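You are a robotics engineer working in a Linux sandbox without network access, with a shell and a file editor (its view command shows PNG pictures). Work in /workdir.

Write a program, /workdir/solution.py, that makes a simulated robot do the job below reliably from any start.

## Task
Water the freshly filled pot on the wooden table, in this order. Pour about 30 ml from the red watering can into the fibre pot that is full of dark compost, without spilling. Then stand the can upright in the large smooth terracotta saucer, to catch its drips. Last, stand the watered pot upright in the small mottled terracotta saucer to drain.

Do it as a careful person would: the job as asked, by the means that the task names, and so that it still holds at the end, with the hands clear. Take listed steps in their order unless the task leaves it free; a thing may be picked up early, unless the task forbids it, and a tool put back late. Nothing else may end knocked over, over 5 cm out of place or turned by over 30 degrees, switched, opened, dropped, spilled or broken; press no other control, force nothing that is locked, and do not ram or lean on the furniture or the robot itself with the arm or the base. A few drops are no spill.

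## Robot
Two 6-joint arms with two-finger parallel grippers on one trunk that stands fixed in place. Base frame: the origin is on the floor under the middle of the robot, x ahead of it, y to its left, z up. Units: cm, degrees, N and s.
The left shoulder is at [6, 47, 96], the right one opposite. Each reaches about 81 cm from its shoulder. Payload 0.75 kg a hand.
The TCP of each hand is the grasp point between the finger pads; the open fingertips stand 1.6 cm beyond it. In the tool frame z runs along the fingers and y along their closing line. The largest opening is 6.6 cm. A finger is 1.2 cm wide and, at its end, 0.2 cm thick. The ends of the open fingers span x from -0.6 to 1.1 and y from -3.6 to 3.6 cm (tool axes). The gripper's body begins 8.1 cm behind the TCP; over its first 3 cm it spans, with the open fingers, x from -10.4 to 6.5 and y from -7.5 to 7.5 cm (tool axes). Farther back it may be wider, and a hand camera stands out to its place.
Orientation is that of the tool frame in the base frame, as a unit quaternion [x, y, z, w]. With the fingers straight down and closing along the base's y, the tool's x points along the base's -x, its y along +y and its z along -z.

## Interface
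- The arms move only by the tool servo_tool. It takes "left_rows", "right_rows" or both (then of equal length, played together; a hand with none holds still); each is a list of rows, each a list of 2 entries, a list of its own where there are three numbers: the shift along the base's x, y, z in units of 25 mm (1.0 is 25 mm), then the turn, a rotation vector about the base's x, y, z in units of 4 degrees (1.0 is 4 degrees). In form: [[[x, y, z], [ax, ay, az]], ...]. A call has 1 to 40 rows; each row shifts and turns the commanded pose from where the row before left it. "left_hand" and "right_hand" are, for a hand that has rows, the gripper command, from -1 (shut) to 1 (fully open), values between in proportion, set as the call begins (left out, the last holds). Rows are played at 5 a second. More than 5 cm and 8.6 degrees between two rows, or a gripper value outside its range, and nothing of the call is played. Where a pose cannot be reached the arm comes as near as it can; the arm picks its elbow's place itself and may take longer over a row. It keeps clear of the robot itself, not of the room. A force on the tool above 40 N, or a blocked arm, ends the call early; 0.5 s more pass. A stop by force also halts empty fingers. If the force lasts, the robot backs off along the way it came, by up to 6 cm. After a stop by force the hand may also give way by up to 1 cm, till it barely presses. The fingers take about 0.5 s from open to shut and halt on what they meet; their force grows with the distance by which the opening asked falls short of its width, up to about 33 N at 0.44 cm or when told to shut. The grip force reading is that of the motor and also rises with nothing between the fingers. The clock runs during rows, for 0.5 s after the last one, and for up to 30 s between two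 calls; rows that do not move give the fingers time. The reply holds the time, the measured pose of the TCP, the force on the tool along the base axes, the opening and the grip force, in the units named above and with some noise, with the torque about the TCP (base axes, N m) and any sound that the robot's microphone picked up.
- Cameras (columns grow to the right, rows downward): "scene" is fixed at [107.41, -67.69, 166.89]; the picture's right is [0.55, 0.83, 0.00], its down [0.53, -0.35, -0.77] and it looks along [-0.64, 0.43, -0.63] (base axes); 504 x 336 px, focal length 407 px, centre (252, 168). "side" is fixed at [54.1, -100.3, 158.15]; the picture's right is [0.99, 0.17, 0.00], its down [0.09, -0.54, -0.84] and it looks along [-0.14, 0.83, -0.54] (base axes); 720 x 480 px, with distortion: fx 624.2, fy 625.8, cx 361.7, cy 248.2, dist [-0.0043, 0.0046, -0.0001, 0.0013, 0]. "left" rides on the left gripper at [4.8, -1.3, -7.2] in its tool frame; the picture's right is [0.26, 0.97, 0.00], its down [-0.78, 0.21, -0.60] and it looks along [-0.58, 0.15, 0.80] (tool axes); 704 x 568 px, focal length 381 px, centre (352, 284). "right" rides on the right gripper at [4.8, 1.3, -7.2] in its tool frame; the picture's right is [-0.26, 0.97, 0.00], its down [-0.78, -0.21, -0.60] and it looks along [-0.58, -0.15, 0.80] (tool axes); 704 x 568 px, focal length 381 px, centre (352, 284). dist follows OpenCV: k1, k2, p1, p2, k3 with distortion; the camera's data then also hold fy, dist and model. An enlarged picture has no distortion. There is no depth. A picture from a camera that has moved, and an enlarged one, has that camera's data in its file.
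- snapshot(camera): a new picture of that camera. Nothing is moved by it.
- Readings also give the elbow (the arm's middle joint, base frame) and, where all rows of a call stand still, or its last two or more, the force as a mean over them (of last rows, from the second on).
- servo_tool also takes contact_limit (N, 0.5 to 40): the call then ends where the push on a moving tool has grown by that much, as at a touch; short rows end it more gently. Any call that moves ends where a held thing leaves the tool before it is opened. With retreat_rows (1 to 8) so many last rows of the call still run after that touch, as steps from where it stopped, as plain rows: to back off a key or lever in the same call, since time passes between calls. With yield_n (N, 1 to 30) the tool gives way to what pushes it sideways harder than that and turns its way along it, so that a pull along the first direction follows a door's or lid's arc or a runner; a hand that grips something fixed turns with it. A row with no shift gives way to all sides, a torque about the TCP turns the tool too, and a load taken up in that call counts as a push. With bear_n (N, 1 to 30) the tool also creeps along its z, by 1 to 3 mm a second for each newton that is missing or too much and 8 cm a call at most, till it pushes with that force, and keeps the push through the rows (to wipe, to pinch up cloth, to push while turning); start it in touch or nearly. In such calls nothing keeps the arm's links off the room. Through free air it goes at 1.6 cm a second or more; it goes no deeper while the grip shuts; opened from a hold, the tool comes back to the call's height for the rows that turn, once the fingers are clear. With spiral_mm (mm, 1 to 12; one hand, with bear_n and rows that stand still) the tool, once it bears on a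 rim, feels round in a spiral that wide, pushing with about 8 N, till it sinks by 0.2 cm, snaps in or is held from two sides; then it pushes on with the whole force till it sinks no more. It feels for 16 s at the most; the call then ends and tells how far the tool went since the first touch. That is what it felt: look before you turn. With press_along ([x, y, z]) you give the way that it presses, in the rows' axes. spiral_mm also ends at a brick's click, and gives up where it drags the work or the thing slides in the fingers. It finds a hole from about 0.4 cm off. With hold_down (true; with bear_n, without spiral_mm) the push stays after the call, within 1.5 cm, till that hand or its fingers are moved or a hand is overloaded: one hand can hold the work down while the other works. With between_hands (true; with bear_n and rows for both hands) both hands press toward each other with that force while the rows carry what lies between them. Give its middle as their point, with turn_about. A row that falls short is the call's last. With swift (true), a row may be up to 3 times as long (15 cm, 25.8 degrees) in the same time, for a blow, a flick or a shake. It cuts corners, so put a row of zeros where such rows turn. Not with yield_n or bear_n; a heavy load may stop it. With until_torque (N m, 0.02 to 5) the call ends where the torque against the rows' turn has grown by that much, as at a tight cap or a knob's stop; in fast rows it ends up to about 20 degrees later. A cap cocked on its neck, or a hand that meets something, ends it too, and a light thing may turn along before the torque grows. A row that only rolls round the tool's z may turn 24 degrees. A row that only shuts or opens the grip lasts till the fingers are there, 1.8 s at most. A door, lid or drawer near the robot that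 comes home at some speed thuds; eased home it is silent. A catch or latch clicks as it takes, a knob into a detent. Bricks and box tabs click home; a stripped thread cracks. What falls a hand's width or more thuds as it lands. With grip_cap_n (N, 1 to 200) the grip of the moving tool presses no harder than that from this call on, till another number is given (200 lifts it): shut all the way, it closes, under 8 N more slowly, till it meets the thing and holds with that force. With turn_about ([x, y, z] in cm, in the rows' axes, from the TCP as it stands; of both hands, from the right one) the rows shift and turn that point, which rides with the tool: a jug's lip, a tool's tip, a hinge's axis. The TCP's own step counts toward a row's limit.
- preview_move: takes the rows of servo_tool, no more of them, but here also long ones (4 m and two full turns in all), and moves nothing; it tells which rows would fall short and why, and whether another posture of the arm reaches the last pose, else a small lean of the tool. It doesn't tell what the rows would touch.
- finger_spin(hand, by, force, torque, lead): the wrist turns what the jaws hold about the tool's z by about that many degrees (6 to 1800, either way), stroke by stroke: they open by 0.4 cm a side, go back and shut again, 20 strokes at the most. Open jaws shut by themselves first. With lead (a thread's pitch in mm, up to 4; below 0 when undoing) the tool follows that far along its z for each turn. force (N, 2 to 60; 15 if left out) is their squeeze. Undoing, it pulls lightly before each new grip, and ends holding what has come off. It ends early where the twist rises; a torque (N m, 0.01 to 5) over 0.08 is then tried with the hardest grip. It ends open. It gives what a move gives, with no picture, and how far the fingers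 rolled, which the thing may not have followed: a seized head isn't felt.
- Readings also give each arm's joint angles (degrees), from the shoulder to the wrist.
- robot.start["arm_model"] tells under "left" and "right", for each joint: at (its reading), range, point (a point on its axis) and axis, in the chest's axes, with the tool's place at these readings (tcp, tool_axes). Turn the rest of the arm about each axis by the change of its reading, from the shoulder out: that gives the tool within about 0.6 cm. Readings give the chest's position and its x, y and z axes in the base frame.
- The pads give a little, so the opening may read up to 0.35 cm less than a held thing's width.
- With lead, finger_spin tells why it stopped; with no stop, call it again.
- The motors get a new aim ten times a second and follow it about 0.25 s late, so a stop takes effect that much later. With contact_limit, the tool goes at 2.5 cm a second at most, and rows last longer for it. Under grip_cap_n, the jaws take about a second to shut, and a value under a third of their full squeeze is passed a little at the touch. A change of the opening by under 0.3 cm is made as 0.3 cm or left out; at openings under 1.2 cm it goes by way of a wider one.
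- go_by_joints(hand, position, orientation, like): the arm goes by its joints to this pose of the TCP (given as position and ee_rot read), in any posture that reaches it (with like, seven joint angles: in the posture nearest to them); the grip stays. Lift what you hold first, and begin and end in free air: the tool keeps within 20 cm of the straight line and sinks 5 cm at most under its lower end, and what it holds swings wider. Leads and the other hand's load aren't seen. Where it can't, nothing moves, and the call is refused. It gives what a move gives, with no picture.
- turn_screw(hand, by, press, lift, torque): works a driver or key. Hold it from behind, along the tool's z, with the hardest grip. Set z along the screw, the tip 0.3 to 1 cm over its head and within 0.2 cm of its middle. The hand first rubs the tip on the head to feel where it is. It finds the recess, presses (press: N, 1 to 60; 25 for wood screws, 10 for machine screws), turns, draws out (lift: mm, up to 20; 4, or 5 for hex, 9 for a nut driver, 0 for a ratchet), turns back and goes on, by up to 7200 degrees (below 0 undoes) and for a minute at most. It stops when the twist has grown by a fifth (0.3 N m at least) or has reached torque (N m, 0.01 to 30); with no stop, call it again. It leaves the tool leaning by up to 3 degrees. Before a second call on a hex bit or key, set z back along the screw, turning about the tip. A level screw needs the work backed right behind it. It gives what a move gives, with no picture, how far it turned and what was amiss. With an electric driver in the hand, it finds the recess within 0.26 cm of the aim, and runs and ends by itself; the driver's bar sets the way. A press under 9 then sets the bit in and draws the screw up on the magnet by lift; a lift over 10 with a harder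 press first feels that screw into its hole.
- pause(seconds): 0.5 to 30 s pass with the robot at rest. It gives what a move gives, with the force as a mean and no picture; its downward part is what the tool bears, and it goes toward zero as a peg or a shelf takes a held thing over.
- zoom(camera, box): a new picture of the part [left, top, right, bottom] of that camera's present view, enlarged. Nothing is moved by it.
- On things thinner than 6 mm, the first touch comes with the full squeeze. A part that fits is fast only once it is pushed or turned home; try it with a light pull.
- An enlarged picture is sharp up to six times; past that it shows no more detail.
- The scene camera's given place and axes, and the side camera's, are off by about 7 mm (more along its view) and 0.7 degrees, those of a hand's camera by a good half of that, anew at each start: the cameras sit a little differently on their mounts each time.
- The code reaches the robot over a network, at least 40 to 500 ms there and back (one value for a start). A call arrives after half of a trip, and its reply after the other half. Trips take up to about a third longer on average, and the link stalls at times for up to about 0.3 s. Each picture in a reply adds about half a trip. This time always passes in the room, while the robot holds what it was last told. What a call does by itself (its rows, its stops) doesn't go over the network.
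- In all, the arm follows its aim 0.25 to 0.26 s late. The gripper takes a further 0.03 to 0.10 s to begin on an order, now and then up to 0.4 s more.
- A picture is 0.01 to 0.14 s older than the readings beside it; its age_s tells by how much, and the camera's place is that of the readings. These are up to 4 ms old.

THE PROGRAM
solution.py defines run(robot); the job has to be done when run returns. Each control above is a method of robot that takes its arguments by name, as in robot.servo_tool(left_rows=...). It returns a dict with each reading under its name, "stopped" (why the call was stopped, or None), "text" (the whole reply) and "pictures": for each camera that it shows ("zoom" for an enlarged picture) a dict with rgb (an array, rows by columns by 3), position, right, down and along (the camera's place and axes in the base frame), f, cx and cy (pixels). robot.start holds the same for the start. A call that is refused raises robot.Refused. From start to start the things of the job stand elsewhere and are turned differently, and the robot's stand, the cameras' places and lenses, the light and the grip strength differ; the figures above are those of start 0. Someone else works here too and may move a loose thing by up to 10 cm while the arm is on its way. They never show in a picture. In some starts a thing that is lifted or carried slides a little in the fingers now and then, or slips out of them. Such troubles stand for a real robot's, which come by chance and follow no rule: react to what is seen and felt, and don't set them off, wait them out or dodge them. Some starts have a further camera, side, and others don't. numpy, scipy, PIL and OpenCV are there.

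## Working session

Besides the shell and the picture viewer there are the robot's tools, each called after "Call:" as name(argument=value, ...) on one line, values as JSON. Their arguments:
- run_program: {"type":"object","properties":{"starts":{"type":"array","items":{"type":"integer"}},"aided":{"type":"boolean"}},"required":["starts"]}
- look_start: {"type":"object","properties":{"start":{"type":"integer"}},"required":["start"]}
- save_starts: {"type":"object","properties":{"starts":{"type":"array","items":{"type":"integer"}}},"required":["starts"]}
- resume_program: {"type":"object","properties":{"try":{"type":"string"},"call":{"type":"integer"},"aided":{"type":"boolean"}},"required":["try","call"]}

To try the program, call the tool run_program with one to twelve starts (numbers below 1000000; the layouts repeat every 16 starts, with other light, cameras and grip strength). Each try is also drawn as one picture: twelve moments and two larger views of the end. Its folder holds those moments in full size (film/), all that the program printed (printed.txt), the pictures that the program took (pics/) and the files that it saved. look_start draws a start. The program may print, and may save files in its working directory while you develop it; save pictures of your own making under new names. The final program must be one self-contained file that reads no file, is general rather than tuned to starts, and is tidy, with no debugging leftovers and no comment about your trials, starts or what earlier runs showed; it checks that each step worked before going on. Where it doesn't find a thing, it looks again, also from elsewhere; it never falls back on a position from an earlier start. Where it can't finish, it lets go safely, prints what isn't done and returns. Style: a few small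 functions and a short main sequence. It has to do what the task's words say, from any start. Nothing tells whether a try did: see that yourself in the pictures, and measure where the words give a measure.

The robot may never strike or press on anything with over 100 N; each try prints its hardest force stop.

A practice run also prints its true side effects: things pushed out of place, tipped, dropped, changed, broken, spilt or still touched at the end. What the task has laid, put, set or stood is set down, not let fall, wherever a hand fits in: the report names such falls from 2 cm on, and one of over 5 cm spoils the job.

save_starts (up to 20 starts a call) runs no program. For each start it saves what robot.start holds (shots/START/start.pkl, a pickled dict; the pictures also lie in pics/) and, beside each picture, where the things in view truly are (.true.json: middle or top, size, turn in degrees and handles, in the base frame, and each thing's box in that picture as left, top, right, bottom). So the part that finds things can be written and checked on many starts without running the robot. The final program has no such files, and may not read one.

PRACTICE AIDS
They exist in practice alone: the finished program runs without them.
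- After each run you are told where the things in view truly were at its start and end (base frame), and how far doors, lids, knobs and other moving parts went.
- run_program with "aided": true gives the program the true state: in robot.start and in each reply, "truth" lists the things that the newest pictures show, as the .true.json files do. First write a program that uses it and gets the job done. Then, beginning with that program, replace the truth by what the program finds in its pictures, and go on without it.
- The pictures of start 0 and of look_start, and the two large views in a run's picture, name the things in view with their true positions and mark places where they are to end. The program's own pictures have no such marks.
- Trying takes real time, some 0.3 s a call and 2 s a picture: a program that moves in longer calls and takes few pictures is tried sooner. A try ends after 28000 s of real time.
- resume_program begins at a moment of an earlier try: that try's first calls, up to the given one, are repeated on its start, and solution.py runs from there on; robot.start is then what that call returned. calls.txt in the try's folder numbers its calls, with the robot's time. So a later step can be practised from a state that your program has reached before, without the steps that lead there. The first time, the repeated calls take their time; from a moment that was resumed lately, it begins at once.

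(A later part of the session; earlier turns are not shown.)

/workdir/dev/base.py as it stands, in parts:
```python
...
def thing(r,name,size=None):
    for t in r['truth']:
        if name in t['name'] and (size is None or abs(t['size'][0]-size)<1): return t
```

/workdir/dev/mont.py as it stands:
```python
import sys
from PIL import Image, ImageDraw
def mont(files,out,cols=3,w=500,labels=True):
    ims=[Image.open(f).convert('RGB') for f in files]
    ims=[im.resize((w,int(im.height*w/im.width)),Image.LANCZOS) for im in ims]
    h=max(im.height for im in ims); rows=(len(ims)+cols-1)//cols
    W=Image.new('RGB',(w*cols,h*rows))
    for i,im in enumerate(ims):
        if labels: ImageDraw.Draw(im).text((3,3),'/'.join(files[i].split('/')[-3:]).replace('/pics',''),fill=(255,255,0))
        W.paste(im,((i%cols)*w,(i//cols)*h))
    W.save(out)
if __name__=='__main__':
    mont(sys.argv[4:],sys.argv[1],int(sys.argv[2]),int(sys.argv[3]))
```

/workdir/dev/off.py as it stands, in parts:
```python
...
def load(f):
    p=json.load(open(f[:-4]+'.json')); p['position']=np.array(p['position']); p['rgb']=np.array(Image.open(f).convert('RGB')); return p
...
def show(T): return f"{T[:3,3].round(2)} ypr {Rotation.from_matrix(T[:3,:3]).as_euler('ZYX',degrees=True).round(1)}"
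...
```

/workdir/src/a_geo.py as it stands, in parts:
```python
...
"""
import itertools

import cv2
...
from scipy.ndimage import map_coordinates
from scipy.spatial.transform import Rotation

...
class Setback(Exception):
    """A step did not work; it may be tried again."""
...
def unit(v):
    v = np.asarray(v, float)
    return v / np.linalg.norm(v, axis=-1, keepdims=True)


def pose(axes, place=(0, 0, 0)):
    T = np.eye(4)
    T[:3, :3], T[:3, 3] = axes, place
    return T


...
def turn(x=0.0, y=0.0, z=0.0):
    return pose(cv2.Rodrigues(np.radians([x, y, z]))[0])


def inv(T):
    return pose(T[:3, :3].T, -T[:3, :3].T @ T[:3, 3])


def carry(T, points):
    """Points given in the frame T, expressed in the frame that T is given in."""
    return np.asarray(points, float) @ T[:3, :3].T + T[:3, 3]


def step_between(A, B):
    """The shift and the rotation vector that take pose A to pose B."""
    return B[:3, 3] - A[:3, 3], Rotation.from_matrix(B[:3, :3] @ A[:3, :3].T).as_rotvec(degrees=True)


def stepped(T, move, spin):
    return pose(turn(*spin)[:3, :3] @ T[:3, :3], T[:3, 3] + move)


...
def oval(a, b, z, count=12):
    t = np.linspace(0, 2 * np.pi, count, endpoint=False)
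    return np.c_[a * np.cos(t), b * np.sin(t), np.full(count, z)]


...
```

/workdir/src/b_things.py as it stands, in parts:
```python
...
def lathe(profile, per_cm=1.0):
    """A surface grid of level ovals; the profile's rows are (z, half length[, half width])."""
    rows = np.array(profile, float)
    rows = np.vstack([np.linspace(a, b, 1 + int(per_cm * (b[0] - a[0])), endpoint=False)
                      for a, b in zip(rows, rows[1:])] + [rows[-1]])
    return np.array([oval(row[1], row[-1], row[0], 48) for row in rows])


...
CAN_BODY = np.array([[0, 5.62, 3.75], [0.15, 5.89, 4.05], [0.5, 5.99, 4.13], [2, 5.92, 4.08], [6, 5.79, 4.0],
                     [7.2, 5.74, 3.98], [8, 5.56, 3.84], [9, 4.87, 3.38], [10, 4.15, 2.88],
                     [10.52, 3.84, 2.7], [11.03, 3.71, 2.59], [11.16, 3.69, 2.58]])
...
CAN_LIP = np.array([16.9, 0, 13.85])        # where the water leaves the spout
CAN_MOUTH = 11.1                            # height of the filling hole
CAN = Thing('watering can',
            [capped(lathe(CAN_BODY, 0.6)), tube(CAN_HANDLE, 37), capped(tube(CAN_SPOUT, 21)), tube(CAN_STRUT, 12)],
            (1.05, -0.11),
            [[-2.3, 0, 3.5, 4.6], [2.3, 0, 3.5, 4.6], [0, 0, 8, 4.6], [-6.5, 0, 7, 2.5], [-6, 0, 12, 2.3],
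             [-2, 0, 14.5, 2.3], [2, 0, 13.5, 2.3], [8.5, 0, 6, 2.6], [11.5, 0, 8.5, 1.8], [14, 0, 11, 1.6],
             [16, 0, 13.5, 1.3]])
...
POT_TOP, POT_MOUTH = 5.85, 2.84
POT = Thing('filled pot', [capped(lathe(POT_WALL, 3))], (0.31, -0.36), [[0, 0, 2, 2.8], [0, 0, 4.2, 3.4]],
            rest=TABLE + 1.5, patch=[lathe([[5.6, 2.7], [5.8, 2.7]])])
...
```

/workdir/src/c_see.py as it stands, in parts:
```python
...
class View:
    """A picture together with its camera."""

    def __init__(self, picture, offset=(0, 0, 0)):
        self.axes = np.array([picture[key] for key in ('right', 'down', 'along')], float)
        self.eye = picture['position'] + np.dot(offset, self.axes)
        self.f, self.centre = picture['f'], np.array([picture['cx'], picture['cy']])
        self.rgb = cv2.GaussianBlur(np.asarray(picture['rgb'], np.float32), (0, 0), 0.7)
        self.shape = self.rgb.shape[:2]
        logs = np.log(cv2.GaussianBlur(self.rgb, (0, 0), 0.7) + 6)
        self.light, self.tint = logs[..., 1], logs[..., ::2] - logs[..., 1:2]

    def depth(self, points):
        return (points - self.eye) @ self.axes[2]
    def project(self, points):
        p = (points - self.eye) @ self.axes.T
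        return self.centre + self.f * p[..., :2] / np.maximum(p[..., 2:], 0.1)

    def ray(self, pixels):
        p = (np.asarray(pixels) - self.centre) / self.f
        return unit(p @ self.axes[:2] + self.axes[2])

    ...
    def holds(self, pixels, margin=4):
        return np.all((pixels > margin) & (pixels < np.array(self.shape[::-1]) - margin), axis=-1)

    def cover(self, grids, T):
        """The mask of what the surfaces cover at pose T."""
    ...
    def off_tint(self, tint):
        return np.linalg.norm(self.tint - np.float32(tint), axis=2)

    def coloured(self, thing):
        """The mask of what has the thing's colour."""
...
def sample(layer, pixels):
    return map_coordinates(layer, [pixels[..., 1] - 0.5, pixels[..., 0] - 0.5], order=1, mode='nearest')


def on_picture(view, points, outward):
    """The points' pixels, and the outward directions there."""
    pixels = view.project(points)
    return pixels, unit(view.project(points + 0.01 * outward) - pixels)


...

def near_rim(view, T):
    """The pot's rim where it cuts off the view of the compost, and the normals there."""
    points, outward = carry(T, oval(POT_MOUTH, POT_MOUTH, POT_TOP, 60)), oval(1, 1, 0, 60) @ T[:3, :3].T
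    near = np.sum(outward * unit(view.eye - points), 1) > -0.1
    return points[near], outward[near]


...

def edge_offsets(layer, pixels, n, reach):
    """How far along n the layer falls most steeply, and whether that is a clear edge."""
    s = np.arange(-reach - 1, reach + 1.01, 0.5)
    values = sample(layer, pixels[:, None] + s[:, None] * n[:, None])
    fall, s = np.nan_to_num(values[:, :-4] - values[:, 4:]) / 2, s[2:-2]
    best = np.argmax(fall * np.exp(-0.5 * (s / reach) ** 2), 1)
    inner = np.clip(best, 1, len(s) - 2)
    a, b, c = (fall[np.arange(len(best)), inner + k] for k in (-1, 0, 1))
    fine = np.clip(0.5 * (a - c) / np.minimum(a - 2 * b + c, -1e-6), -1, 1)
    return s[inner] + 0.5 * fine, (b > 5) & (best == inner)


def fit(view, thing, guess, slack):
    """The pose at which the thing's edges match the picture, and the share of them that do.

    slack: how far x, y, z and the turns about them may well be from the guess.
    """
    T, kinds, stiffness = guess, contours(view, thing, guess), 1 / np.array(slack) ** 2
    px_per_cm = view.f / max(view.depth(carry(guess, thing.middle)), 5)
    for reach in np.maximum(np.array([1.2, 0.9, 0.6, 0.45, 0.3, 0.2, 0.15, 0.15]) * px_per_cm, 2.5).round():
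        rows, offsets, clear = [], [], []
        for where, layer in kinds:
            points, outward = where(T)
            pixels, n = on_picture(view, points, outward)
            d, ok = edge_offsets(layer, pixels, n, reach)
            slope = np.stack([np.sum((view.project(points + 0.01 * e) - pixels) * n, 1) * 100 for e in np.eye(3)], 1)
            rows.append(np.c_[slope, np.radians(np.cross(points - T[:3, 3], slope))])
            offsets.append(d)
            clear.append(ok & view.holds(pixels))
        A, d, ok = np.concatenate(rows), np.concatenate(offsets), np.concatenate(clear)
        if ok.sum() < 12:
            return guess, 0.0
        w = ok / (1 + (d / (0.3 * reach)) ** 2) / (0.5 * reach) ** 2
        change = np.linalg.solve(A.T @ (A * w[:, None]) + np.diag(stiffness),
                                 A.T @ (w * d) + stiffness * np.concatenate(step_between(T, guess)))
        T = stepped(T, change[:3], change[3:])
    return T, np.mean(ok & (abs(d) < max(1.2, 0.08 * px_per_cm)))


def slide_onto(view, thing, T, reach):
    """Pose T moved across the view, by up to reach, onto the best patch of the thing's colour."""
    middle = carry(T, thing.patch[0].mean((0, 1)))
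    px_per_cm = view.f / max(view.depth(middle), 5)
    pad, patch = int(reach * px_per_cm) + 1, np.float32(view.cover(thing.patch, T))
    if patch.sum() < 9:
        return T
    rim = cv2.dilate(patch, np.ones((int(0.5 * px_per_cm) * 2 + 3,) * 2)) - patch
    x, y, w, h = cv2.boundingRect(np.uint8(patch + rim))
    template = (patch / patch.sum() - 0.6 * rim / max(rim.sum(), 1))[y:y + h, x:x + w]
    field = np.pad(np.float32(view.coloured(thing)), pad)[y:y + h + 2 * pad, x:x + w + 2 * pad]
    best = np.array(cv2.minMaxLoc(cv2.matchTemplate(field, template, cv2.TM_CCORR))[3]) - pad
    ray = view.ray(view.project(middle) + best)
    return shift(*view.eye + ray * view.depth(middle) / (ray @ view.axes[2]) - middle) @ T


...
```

```bash
cd /workdir; python3 - <<'EOF'
s=open('src/c_see.py').read()
a=s.index("def near_rim"); b=s.index("def edge_offsets")
s=s[:a]+'''def line_edge(view, points):
    """A line's points, and its normals across the view, to the right of the way it runs."""
    return points, unit(np.cross(points - view.eye, np.gradient(points, axis=0)))


def near_rim(view, T):
    """The pot's rim where it cuts off the view of the compost."""
    points, outward = line_edge(view, carry(T, oval(POT_MOUTH, POT_MOUTH, POT_TOP, 60)))
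    near = np.sum(unit(points - points.mean(0)) * unit(view.eye - points), 1) > -0.1
    return points[near], outward[near]


def finger_ends(view, T):
    """The edges of the open fingers' ends, for the tool at pose T."""
    lines = [line_edge(view, carry(T, np.linspace(a, b, 14)[1:-1][::side] * [1, side, 1]))
             for a, b in zip(FINGER_END, FINGER_END[1:]) for side in (1, -1)]
    return tuple(np.concatenate(part) for part in zip(*lines))


def contours(view, thing, T):
    """The thing's kinds of edge: where they lie at a pose, and a layer that falls outward across them."""
    whole = functools.partial(outline, view, thing)
    if thing is CAN:
        return [(whole, view.rgb @ np.float32([1, -2, 1]))]
    hidden = np.where(cv2.dilate(np.uint8(view.coloured(CAN)), np.ones((5, 5))), np.nan, 0)
    if thing is POT:
        wall = (view.cover([POT.surfaces[0][0]], T) > view.cover(POT.patch, T)) & (view.light > 3.6) & ~view.grey
        tint = np.median(view.tint[wall], 0) if wall.any() else POT.tint
        return [(whole, hidden - 200 * view.off_tint(tint)),
                (functools.partial(near_rim, view), hidden - 60 * view.light)]
    shine = cv2.GaussianBlur(cv2.dilate(view.rgb[..., 0], np.ones((7, 7))), (0, 0), 3) + 20
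    return [(whole, hidden + cv2.GaussianBlur(view.rgb @ np.float32([200, -320, 80]), (0, 0), 0.7) / shine)]


'''+s[b:]
a=s.index("def fit("); b=s.index("def slide_onto")
s=s[:a]+'''def edge_misfit(view, kinds, T, reach):
    """For each edge point: its offset in pixels, that offset's slope against a move of the pose,
    whether a clear edge was found, and whether anything stands in the way."""
    parts = []
    for where, layer in kinds:
        points, outward = where(T)
        pixels, n = on_picture(view, points, outward)
        offset, clear = edge_offsets(layer, pixels, n, reach)
        slope = np.stack([np.sum((view.project(points + 0.01 * e) - pixels) * n, 1) * 100 for e in np.eye(3)], 1)
        inside = view.holds(pixels)
        blocked = ~inside | np.isnan(sample(layer, pixels)) | (sample(np.uint8(view.grey), pixels - 2 * n) > 0)
        parts.append((offset, np.c_[slope, np.radians(np.cross(points - T[:3, 3], slope))], clear & inside, blocked))
    return (np.concatenate(part) for part in zip(*parts))


def fit_edges(view, kinds, guess, slack, px_per_cm):
    """The pose at which the edges match the picture, and the share of them that do.

    slack: how far x, y, z and the turns about them may well be from the guess.
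    """
    T, stiffness = guess, 1 / np.array(slack) ** 2
    for reach in np.maximum(np.array([1.2, 0.9, 0.6, 0.45, 0.3, 0.2, 0.15, 0.15]) * px_per_cm, 2.5).round():
        offset, slope, clear, blocked = edge_misfit(view, kinds, T, reach)
        if clear.sum() < 12:
            return guess, 0.0
        weight = clear / (1 + (offset / (0.3 * reach)) ** 2) / (0.5 * reach) ** 2
        change = np.linalg.solve(slope.T @ (slope * weight[:, None]) + np.diag(stiffness),
                                 slope.T @ (weight * offset) + stiffness * np.concatenate(step_between(T, guess)))
        T = stepped(T, change[:3], change[3:])
    matched = clear & (abs(offset) < max(1.2, 0.08 * px_per_cm))
    return T, matched.sum() / max(np.sum(matched | ~blocked), 0.5 * len(offset))


def fit(view, thing, guess, slack):
    depth = view.depth(carry(guess, thing.middle))
    if depth < 5 or not view.cover(thing.patch, guess).any():
        return guess, 0.0
    return fit_edges(view, contours(view, thing, guess), guess, slack, view.f / depth)


'''+s[b:]
s=s.replace("""    rim = cv2.dilate(patch, np.ones((int(0.5 * px_per_cm) * 2 + 3,) * 2)) - patch
    x, y, w, h = cv2.boundingRect(np.uint8(patch + rim))
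    template = (patch / patch.sum() - 0.6 * rim / max(rim.sum(), 1))[y:y + h, x:x + w]
""","""    band = np.ones((int(0.4 * px_per_cm) * 2 + 3,) * 2)
    inner, outer = patch - cv2.erode(patch, band), cv2.dilate(patch, band) - patch
    x, y, w, h = cv2.boundingRect(np.uint8(patch + outer))
    template = (patch / patch.sum() + (0.5 * inner - outer) / max(outer.sum(), 1))[y:y + h, x:x + w]
""")
s=s.replace("""        self.light, self.tint = logs[..., 1], logs[..., ::2] - logs[..., 1:2]
""","""        self.light, self.tint = logs[..., 1], logs[..., ::2] - logs[..., 1:2]
        self.grey = self.off_tint((0, 0)) < 0.22
""")
s=s.replace("offset=(0, 0, 0)):","mount_error=(0, 0, 0)):").replace("np.dot(offset, self.axes)","np.dot(mount_error, self.axes)")
s+='''# ---------------------------------------------------------------- the water in the can

def outside_cavity(points):
    """Above zero for points, in the can's frame, that lie beyond its inner wall."""
    length, width = (np.interp(points[..., 2], CAN_BODY[2:, 0], CAN_BODY[2:, k] - 0.15) for k in (1, 2))
    return np.hypot(points[..., 0] / length, points[..., 1] / width) - 1


CELL = 0.2
CAVITY = np.mgrid[-5.9:6:CELL, -4.1:4.2:CELL, 0.3:10:CELL].reshape(3, -1).T
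CAVITY = CAVITY[outside_cavity(CAVITY) < 0]


def volume_below(up, level):
    """The ml that the can holds below a plane given in its own frame."""
    return CELL ** 3 * np.clip((level - CAVITY @ up) / CELL + 0.5, 0, 1).sum()


def tilt_for(volume, head):
    """The tilt at which that much water stands head cm above the lip."""
    def excess(tilt):
        up = turn(y=-tilt)[:3, 2]
        return volume_below(up, up @ CAN_LIP + head) - volume
    return brentq(excess, 0, 85, xtol=0.02)


def waterline(view, can):
    """Points, in the can's frame, where the water seen through the filling hole meets the wall."""
    hole = view.cover([lathe([[CAN_MOUTH - 0.1, 3.15, 2.1], [CAN_MOUTH, 3.15, 2.1]])], can)
    water = np.uint8(view.tint[..., 0] < 0.35)
    row, column = np.nonzero((water > cv2.erode(water, np.ones((3, 3)))) & (hole > 0))
    slope = np.gradient(cv2.GaussianBlur(np.float32(water), (0, 0), 2))
    pixels, n = np.c_[column, row] + 0.5, unit(1e-9 - np.c_[slope[1][row, column], slope[0][row, column]])
    offset, clear = edge_offsets(view.rgb @ np.float32([-1, 1, 1]), pixels, n, 3)
    eye, rays = carry(inv(can), view.eye), view.ray(pixels + offset[:, None] * n)[clear] @ can[:3, :3]
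    near = (CAN_MOUTH - eye[2]) / rays[:, 2:]
    for half in 10 * 0.5 ** np.arange(14):
        near += half * (outside_cavity(eye + (near + half) * rays) < 0)[:, None]
    return eye + near * rays


def water_plane(points, up, slack):
    """The water's normal and level in the can's frame; the normal is within slack degrees of up."""
    def on_plane(normal):
        height = points @ normal
        close = abs(height[:, None] - height) < 0.08
        return close[close.sum(1).argmax()]
    if len(points) < 25:
        raise Setback('the waterline does not show')
    normal = max((turn(y=angle)[:3, :3] @ up for angle in np.linspace(-2, 2, 13) * slack),
                 key=lambda n: on_plane(n).sum())
    stiffness = 0.3 / np.radians(slack) ** 2 * 0.1 ** 2
    for _ in range(3):
        spread = points[on_plane(normal)] - points[on_plane(normal)].mean(0)
        normal = unit(np.linalg.solve(spread.T @ spread / stiffness + np.eye(3), up))
    line = points[on_plane(normal)]
    if len(line) < 20 or np.ptp(line[:, 0]) < 1.5:
        raise Setback('the waterline does not show')
    return normal, np.median(line @ normal)


'''
open('src/c_see.py','w').write(s)
s=open('src/a_geo.py').read()
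s=s.replace("import itertools\n","import functools\nimport itertools\n").replace("from scipy.spatial","from scipy.optimize import brentq\nfrom scipy.spatial")
open('src/a_geo.py','w').write(s)
s=open('src/b_things.py').read()
s=s.rstrip('\n')+'''

FINGER_END = np.array([[1.15, 4.05, 0.0], [0.82, 3.3, 1.6], [-0.16, 3.27, 1.6], [-0.5, 3.27, 0.0]])


'''
open('src/b_things.py','w').write(s)
EOF
cat > dev/t14.py <<'EOF'
exec(open('dev/off.py').read())
st=pickle.load(open('shots/0/start.pkl','rb'))
def mount(st,h):
    T=pose(Rotation.from_quat(st[h+'_ee_rot']).as_matrix(),st[h+'_position']); p=st['pictures'][h]
    return inv(T)@pose(np.array([p['right'],p['down'],p['along']]).T,p['position'])
print(np.array([np.r_[mount(s,'left')[:3,3],mount(s,'right')[:3,3]] for s in (pickle.load(open(f'shots/{i}/start.pkl','rb')) for i in range(8))]))
k=0
for s in (1,4,7,8,11):
    st=pickle.load(open(f'shots/{s}/start.pkl','rb'))
    for f in sorted(glob.glob(f'runs/017_start{s}/pics/*left.png'))[1:]+sorted(glob.glob(f'runs/017_start{s}/pics/*right.png'))[1:]:
        h=f.split('_')[-1][:-4]; p=load(f); v=View(p); T=pose(v.axes.T,v.eye)@inv(mount(st,h))
        kinds=[(functools.partial(finger_ends,v),-60*v.light)]
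        S,sc=fit_edges(v,kinds,T,(.4,.4,.4,.01,.01,.01),20)
        print(s,f[-13:],v.axes@(T[:3,3]-S[:3,3]),'%.2f'%sc)
        if s==8:
            im=p['rgb'].copy()
            for a in v.project(finger_ends(v,S)[0]): cv2.circle(im,tuple((a-.5).round().astype(int)),1,(0,255,255),-1)
            Image.fromarray(im[120:320,130:570]).save(f'my/g{k}.png'); k+=1
# water
E=pose(Rotation.from_euler('ZYX',[-15.27,26.13,3.9],degrees=True).as_matrix(),[40.07,9.32,91.86])
for run,E0,fs in (('014',E,['043_left']),('015',pose(Rotation.from_euler('ZYX',[-15.1,24.7,3.7],degrees=True).as_matrix(),[43.39,4.48,91.62]),['043_left','048_left','051_left','055_left','058_left','061_left','065_left','068_left'])):
  for f in fs:
    v=View(load(f'runs/{run}_start3/pics/{f}.png')); t0=time.time(); T,sc=fit(v,CAN,slide_onto(v,CAN,E0,3),(3,3,3,8,8,8)); X=waterline(v,T)
    n,h=water_plane(X,T[2,:3],5); n2,h2=water_plane(X,T[2,:3],.01)
    print(f,show(T),'%.2f'%sc,len(X),'up',(T[:3,:3]@n)[:2]*57.3,'V %.1f %.1f'%(volume_below(n,h),volume_below(n2,h2)),'onset %.1f'%tilt_for(volume_below(n,h),0),'tilt %.1f'%np.degrees(np.arctan2(-n[0],n[2])),'%.2fs'%(time.time()-t0))
EOF
python3 dev/t14.py; python3 dev/mont.py my/a.png 2 880 my/g?.png
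```

```text
[[ 4.88 -1.24 -7.21  4.85  1.44 -7.23]
 [ 4.74 -1.28 -7.23  4.74  1.22 -7.25]
 [ 4.89 -1.24 -7.18  4.84  1.43 -7.23]
 [ 4.81 -1.34 -7.21  4.9   1.14 -7.23]
 [ 4.88 -1.32 -7.21  4.95  1.35 -7.25]
 [ 4.87 -1.28 -7.2   4.89  1.41 -7.22]
 [ 4.77 -1.23 -7.24  4.64  1.29 -7.25]
 [ 4.86 -1.23 -7.18  4.73  1.37 -7.21]]
1 /005_left.png [-0.11  0.31 -0.24] 0.87
1 /009_left.png [-0.11  0.32 -0.23] 0.97
1 /011_left.png [-0.11  0.31 -0.24] 0.96
1 /014_left.png [-0.11  0.31 -0.24] 1.00
1 016_right.png [ 0.35  0.25 -0.39] 1.00
4 /005_left.png [0.15 0.08 0.11] 0.66
4 /009_left.png [0.16 0.24 0.05] 0.99
4 /011_left.png [0.16 0.24 0.04] 0.96
4 /014_left.png [0.15 0.25 0.02] 1.00
4 016_right.png [ 0.05 -0.04  0.11] 0.74
7 /005_left.png [ 0.18 -0.08  0.15] 0.88
7 /009_left.png [ 0.18 -0.11  0.2 ] 0.87
7 /011_left.png [ 0.18 -0.11  0.21] 0.85
7 /014_left.png [ 0.17 -0.08  0.15] 0.91
7 016_right.png [ 0.04 -0.48  0.18] 0.72
8 /005_left.png [-0.28 -0.12 -0.36] 0.31
8 /009_left.png [-0.37  0.01 -0.16] 0.97
8 /012_left.png [-0.4   0.03 -0.25] 0.97
8 /014_left.png [-0.38  0.02 -0.2 ] 0.98
8 017_right.png [ 0.05  0.23 -0.57] 0.25
11 /005_left.png [0.28 0.05 0.13] 0.87
11 /009_left.png [0.27 0.06 0.16] 0.74
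11 /011_left.png [0.27 0.07 0.16] 0.79
11 /014_left.png [0.27 0.08 0.16] 0.97
11 016_right.png [-0.02  0.04  0.21] 0.98
043_left [40.07  9.32 91.86] ypr [-15.3  26.1   3.9] 0.97 130 up [0.39 2.57] V 239.7 253.1 onset 31.3 tilt 26.6 0.08s
043_left [43.39  4.48 91.62] ypr [-15.1  24.7   3.8] 0.95 140 up [-0.81  2.18] V 244.7 255.9 onset 31.1 tilt 26.2 0.07s
048_left [43.93  4.35 90.96] ypr [-14.6  15.3   3.8] 0.93 129 up [-1.48  1.48] V 248.1 249.5 onset 31.0 tilt 17.2 0.07s
051_left [43.3   4.54 91.36] ypr [-14.9  24.8   3.5] 0.95 153 up [-0.95  1.43] V 246.8 253.6 onset 31.0 tilt 26.2 0.07s
055_left [43.02  4.55 91.86] ypr [-15.4  28.9   3.3] 0.95 195 up [-1.09  1.44] V 246.4 255.4 onset 31.0 tilt 30.4 0.07s
058_left [43.1   4.54 93.59] ypr [-15.6  33.1   3.4] 0.78 210 up [-1.45  0.17] V 250.1 252.8 onset 30.9 tilt 34.6 0.06s
061_left [43.15  4.56 93.65] ypr [-15.6  33.1   3.5] 0.81 207 up [-1.52  0.26] V 240.1 244.7 onset 31.3 tilt 34.7 0.06s
065_left [43.16  4.45 91.54] ypr [-15.2  25.1   3.4] 0.94 142 up [-1.12  1.46] V 231.7 239.3 onset 31.6 tilt 26.6 0.07s
068_left [43.06  4.44 91.52] ypr [-15.2  25.1   3.4] 0.95 142 up [-1.    1.78] V 230.2 239.1 onset 31.6 tilt 26.6 0.05s
```

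View /workdir/my/a.png

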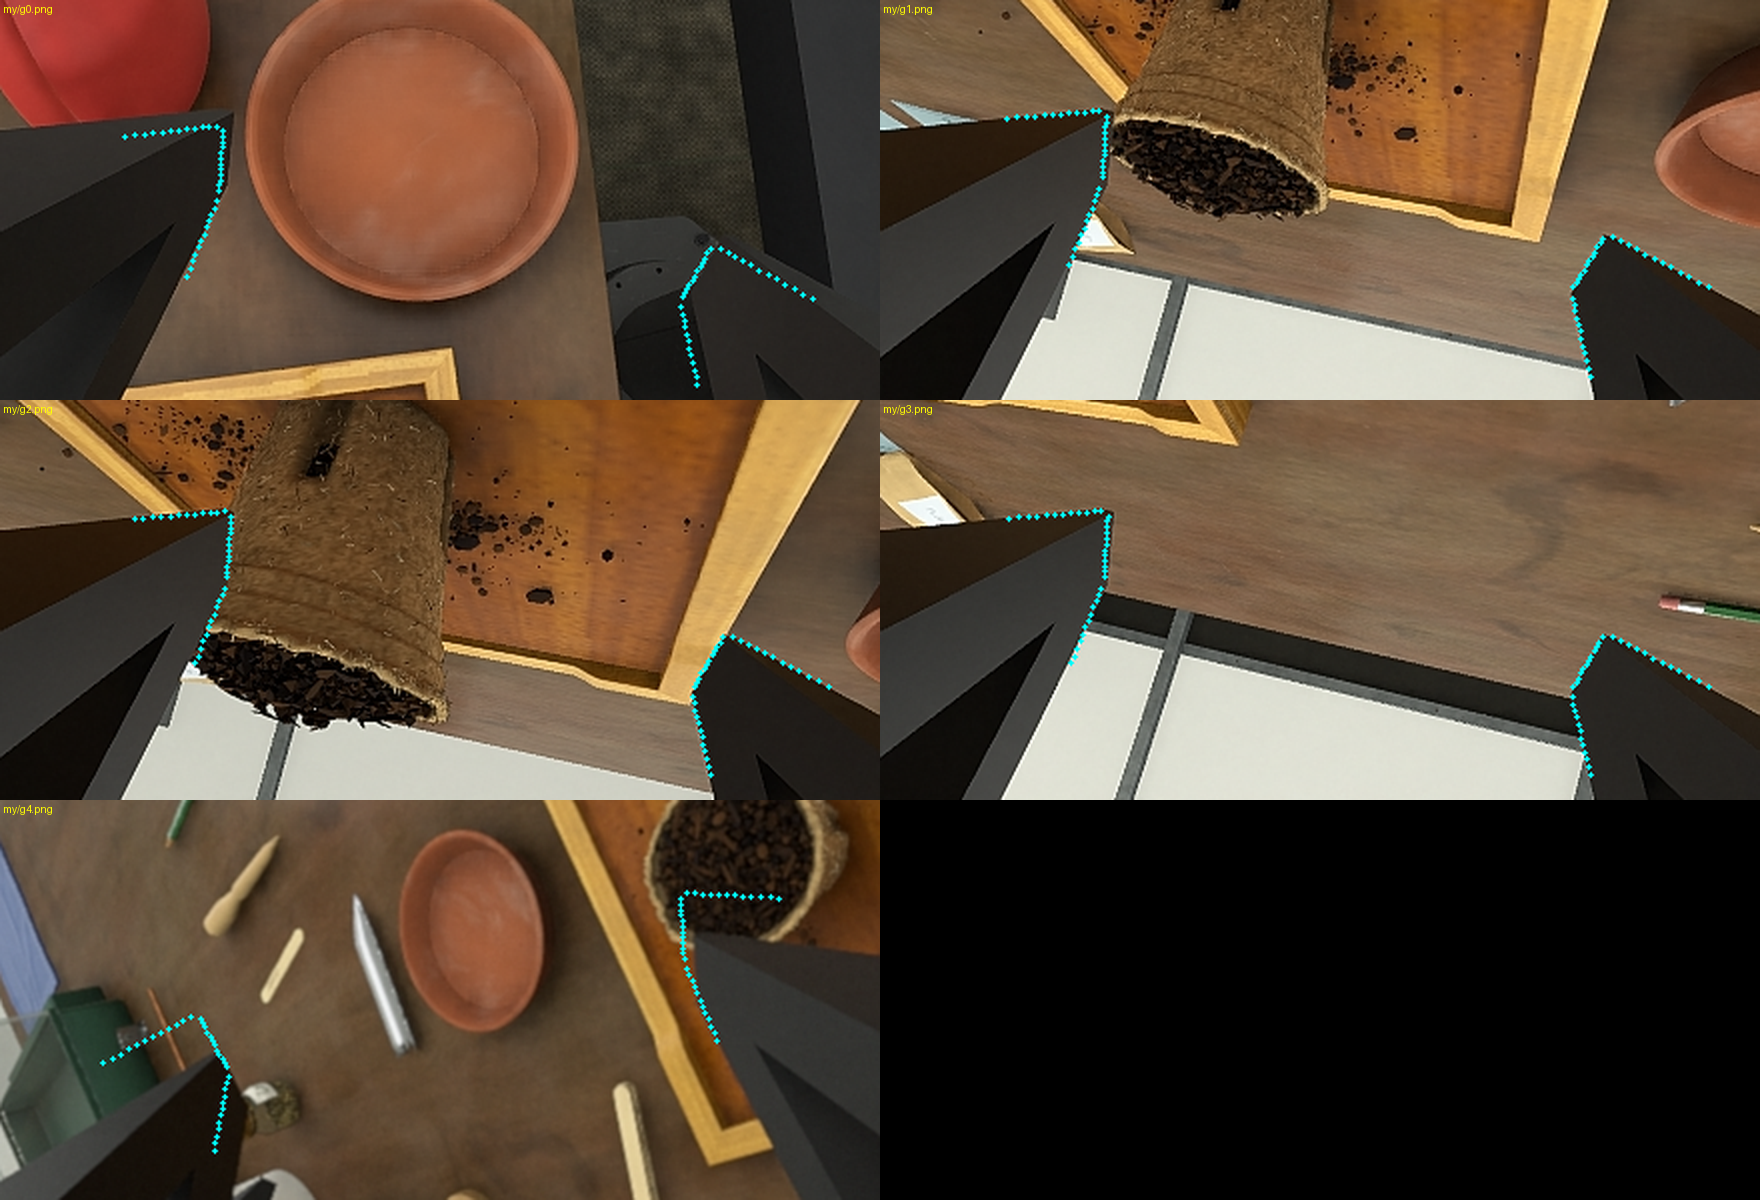

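```bash
cd /workdir; ls; ls src dev runs; cat src/a_geo.py src/b_things.py
```

```text
dev
my
pics
runs
shots
solution.py
src
start0
tab.py
dev:
arm2.py
base.py
fitshape.py
kin.py
lev.py
mkres.py
mont.py
off.py
p1.py
p10.py
p2.py
p3.py
p4.py
p5.py
p6.py
p7.py
p8.py
p9.py
shape.pkl
shape.py
t1.py
t10.py
t11.py
t12.py
t13.py
t14.py
t2.py
t3.py
t4.py
t5.py
t6.py
t7.py
t8.py
t9.py
util.py
vis.py

runs:
002_start0
003_start0
003_start1
003_start11
003_start12
003_start15
003_start2
003_start3
003_start9
004_start3
005_start3
006_start3
007_start0
007_start21
007_start38
008_start3
009_start3
010_start3
011_start3
012_start3
013_start3
014_start3
015_start3
016_start3
017_start1
017_start11
017_start4
017_start5
017_start7
017_start8

src:
a_geo.py
b_things.py
c_see.py
"""Water the filled pot, then stand the can and the pot in their saucers.

The right arm handles the can and the left arm the pot. The arms' readings are
too coarse for fine work, so each hand finds its grasp with its own camera, and
the free hand's camera watches the pour and the setting down. The amount poured
is read from the waterline inside the can.

Lengths are in cm, angles in degrees; poses are 4 x 4 matrices in the base frame.
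"""
import functools
import itertools

import cv2
import numpy as np
from scipy.interpolate import CubicSpline
from scipy.ndimage import map_coordinates
from scipy.optimize import brentq
from scipy.spatial.transform import Rotation

DOSE = 30.0                         # ml to pour
TABLE = 85.0                        # height of the table top
WORK_AREA = np.array([[25, -55], [90, 50]])
UP = np.array([0, 0, 1.0])


class Setback(Exception):
    """A step did not work; it may be tried again."""


# ---------------------------------------------------------------- geometry

def unit(v):
    v = np.asarray(v, float)
    return v / np.linalg.norm(v, axis=-1, keepdims=True)


def pose(axes, place=(0, 0, 0)):
    T = np.eye(4)
    T[:3, :3], T[:3, 3] = axes, place
    return T


def shift(x=0.0, y=0.0, z=0.0):
    return pose(np.eye(3), (x, y, z))


def turn(x=0.0, y=0.0, z=0.0):
    return pose(cv2.Rodrigues(np.radians([x, y, z]))[0])


def inv(T):
    return pose(T[:3, :3].T, -T[:3, :3].T @ T[:3, 3])


def carry(T, points):
    """Points given in the frame T, expressed in the frame that T is given in."""
    return np.asarray(points, float) @ T[:3, :3].T + T[:3, 3]


def step_between(A, B):
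    """The shift and the rotation vector that take pose A to pose B."""
    return B[:3, 3] - A[:3, 3], Rotation.from_matrix(B[:3, :3] @ A[:3, :3].T).as_rotvec(degrees=True)


def stepped(T, move, spin):
    return pose(turn(*spin)[:3, :3] @ T[:3, :3], T[:3, 3] + move)


def distance(A, B):
    return np.linalg.norm(A[:3, 3] - B[:3, 3])


def heading(T):
    return np.degrees(np.arctan2(T[1, 0], T[0, 0]))


def lean(T, up=UP):
    return np.degrees(np.arccos(np.clip(T[:3, 2] @ up, -1, 1)))


def axes_from(z, y):
    """Right-handed axes with this z, and y as near to the given one as can be."""
    z = unit(z)
    y = unit(y - z * np.dot(y, z))
    return np.c_[np.cross(y, z), y, z]


def oval(a, b, z, count=12):
    t = np.linspace(0, 2 * np.pi, count, endpoint=False)
    return np.c_[a * np.cos(t), b * np.sin(t), np.full(count, z)]


def placed(T, balls):
    return np.c_[carry(T, balls[:, :3]), balls[:, 3]]


def gap(a, b):
    """The least distance between two sets of balls (x, y, z, radius)."""
    return (np.linalg.norm(a[:, None, :3] - b[:, :3], axis=2) - a[:, None, 3] - b[:, 3]).min()


# ---------------------------------------------------------------- shapes of the things

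def lathe(profile, per_cm=1.0):
    """A surface grid of level ovals; the profile's rows are (z, half length[, half width])."""
    rows = np.array(profile, float)
    rows = np.vstack([np.linspace(a, b, 1 + int(per_cm * (b[0] - a[0])), endpoint=False)
                      for a, b in zip(rows, rows[1:])] + [rows[-1]])
    return np.array([oval(row[1], row[-1], row[0], 48) for row in rows])


def tube(knots, count):
    """A surface grid along a curve in the xz plane; knots are (x, z, half depth, half width)."""
    curve, s = CubicSpline(range(len(knots)), knots), np.linspace(0, len(knots) - 1, count)
    section = oval(1, 1, 0, 24)
    return np.array([[x, 0, z] + section[:, :1] * a * [-dz, 0, dx] - section[:, 1:2] * [0, b, 0]
                     for (x, z, a, b), (dx, dz) in zip(curve(s), unit(curve(s, 1)[:, :2]))])


def capped(grid):
    """The grid with both ends folded in, so that their edges show in an outline."""
    def fold(end, next_to_it, scale):
        middle = end.mean(0)
        return [middle + (end - middle) * scale + 0.03 * unit(middle - next_to_it.mean(0))]
    return np.concatenate([fold(grid[0], grid[1], 0.9), fold(grid[0], grid[1], 0.97), grid,
                           fold(grid[-1], grid[-2], 0.97), fold(grid[-1], grid[-2], 0.9)])


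def normals(grid):
    along = unit(np.diff(grid, axis=0))
    along = np.concatenate([along[:1], along[1:] + along[:-1], along[-1:]])
    n = unit(np.cross(np.roll(grid, -1, 1) - np.roll(grid, 1, 1), along))
    mid = len(grid) // 2
    return n * np.sign(np.sum(n[mid] * (grid[mid] - grid[mid].mean(0))))


class Thing:
    """A thing's looks, in a frame whose origin is the middle of its foot.

    patch: the surfaces that show its colour; tint: that colour as log red/green and
    log blue/green; rest: the height its foot stands at; balls: its bulk.
    """

    def __init__(self, name, grids, tint, balls, rest=TABLE, patch=None):
        self.name, self.tint, self.rest = name, np.array(tint), rest
        self.surfaces = [(grid, normals(grid)) for grid in grids]
        self.patch = patch or grids
        self.balls = np.array(balls, float)
        points = np.concatenate([grid.reshape(-1, 3) for grid in grids])
        low, high = points.min(0), points.max(0)
        self.middle, self.size = (low + high) / 2, high - low


CAN_BODY = np.array([[0, 5.62, 3.75], [0.15, 5.89, 4.05], [0.5, 5.99, 4.13], [2, 5.92, 4.08], [6, 5.79, 4.0],
                     [7.2, 5.74, 3.98], [8, 5.56, 3.84], [9, 4.87, 3.38], [10, 4.15, 2.88],
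                     [10.52, 3.84, 2.7], [11.03, 3.71, 2.59], [11.16, 3.69, 2.58]])
CAN_HANDLE = [[3.38, 10.53, 0.45, 0.68], [2.69, 13.07, 0.5, 0.77], [1.38, 15.18, 0.51, 0.75],
              [-1.0, 16.02, 0.57, 0.72], [-3.68, 15.51, 0.53, 0.74], [-5.9, 13.63, 0.5, 0.78],
              [-7.36, 10.6, 0.51, 0.76], [-7.73, 7.19, 0.5, 0.77], [-7.03, 4.41, 0.52, 0.75],
              [-5.71, 2.31, 0.54, 0.76]]
CAN_SPOUT = [[5.09, 2.94, 1.71, 1.32], [9.0, 5.61, 1.01, 0.91], [12.07, 8.54, 0.75, 0.72],
             [14.67, 11.69, 0.59, 0.59], [16.5, 14.12, 0.57, 0.56]]
CAN_STRUT = [[3.4, 10.56, 0.5, 0.23], [11.71, 9.37, 0.51, 0.23]]
CAN_LIP = np.array([16.9, 0, 13.85])        # where the water leaves the spout
CAN_MOUTH = 11.1                            # height of the filling hole
CAN = Thing('watering can',
            [capped(lathe(CAN_BODY, 0.6)), tube(CAN_HANDLE, 37), capped(tube(CAN_SPOUT, 21)), tube(CAN_STRUT, 12)],
            (1.05, -0.11),
            [[-2.3, 0, 3.5, 4.6], [2.3, 0, 3.5, 4.6], [0, 0, 8, 4.6], [-6.5, 0, 7, 2.5], [-6, 0, 12, 2.3],
             [-2, 0, 14.5, 2.3], [2, 0, 13.5, 2.3], [8.5, 0, 6, 2.6], [11.5, 0, 8.5, 1.8], [14, 0, 11, 1.6],
             [16, 0, 13.5, 1.3]])

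POT_WALL = [[0, 1.88], [0.3, 2.05], [4.2, 2.69], [4.6, 2.85], [5.4, 3.02], [5.7, 3.12], [5.9, 3.1]]
POT_TOP, POT_MOUTH = 5.85, 2.84
POT = Thing('filled pot', [capped(lathe(POT_WALL, 3))], (0.31, -0.36), [[0, 0, 2, 2.8], [0, 0, 4.2, 3.4]],
            rest=TABLE + 1.5, patch=[lathe([[5.6, 2.7], [5.8, 2.7]])])

SAUCER_WALL = np.array([[0, 6.3], [0.2, 6.5], [2.3, 7.35], [2.55, 7.5], [2.72, 7.45], [2.8, 7.3]])
SAUCER_FLOOR = 0.39                         # height of the floor, as a share of the saucer's height
LARGE_SAUCER, SMALL_SAUCER = (
    Thing(name, [capped(lathe(SAUCER_WALL * scale, 2))], (0.51, -0.39), np.c_[oval(6, 6, 1) * scale, [2] * 12])
    for name, scale in (('large saucer', 1.004), ('small saucer', 0.752)))

FINGER_END = np.array([[1.15, 4.05, 0.0], [0.82, 3.3, 1.6], [-0.16, 3.27, 1.6], [-0.5, 3.27, 0.0]])
```

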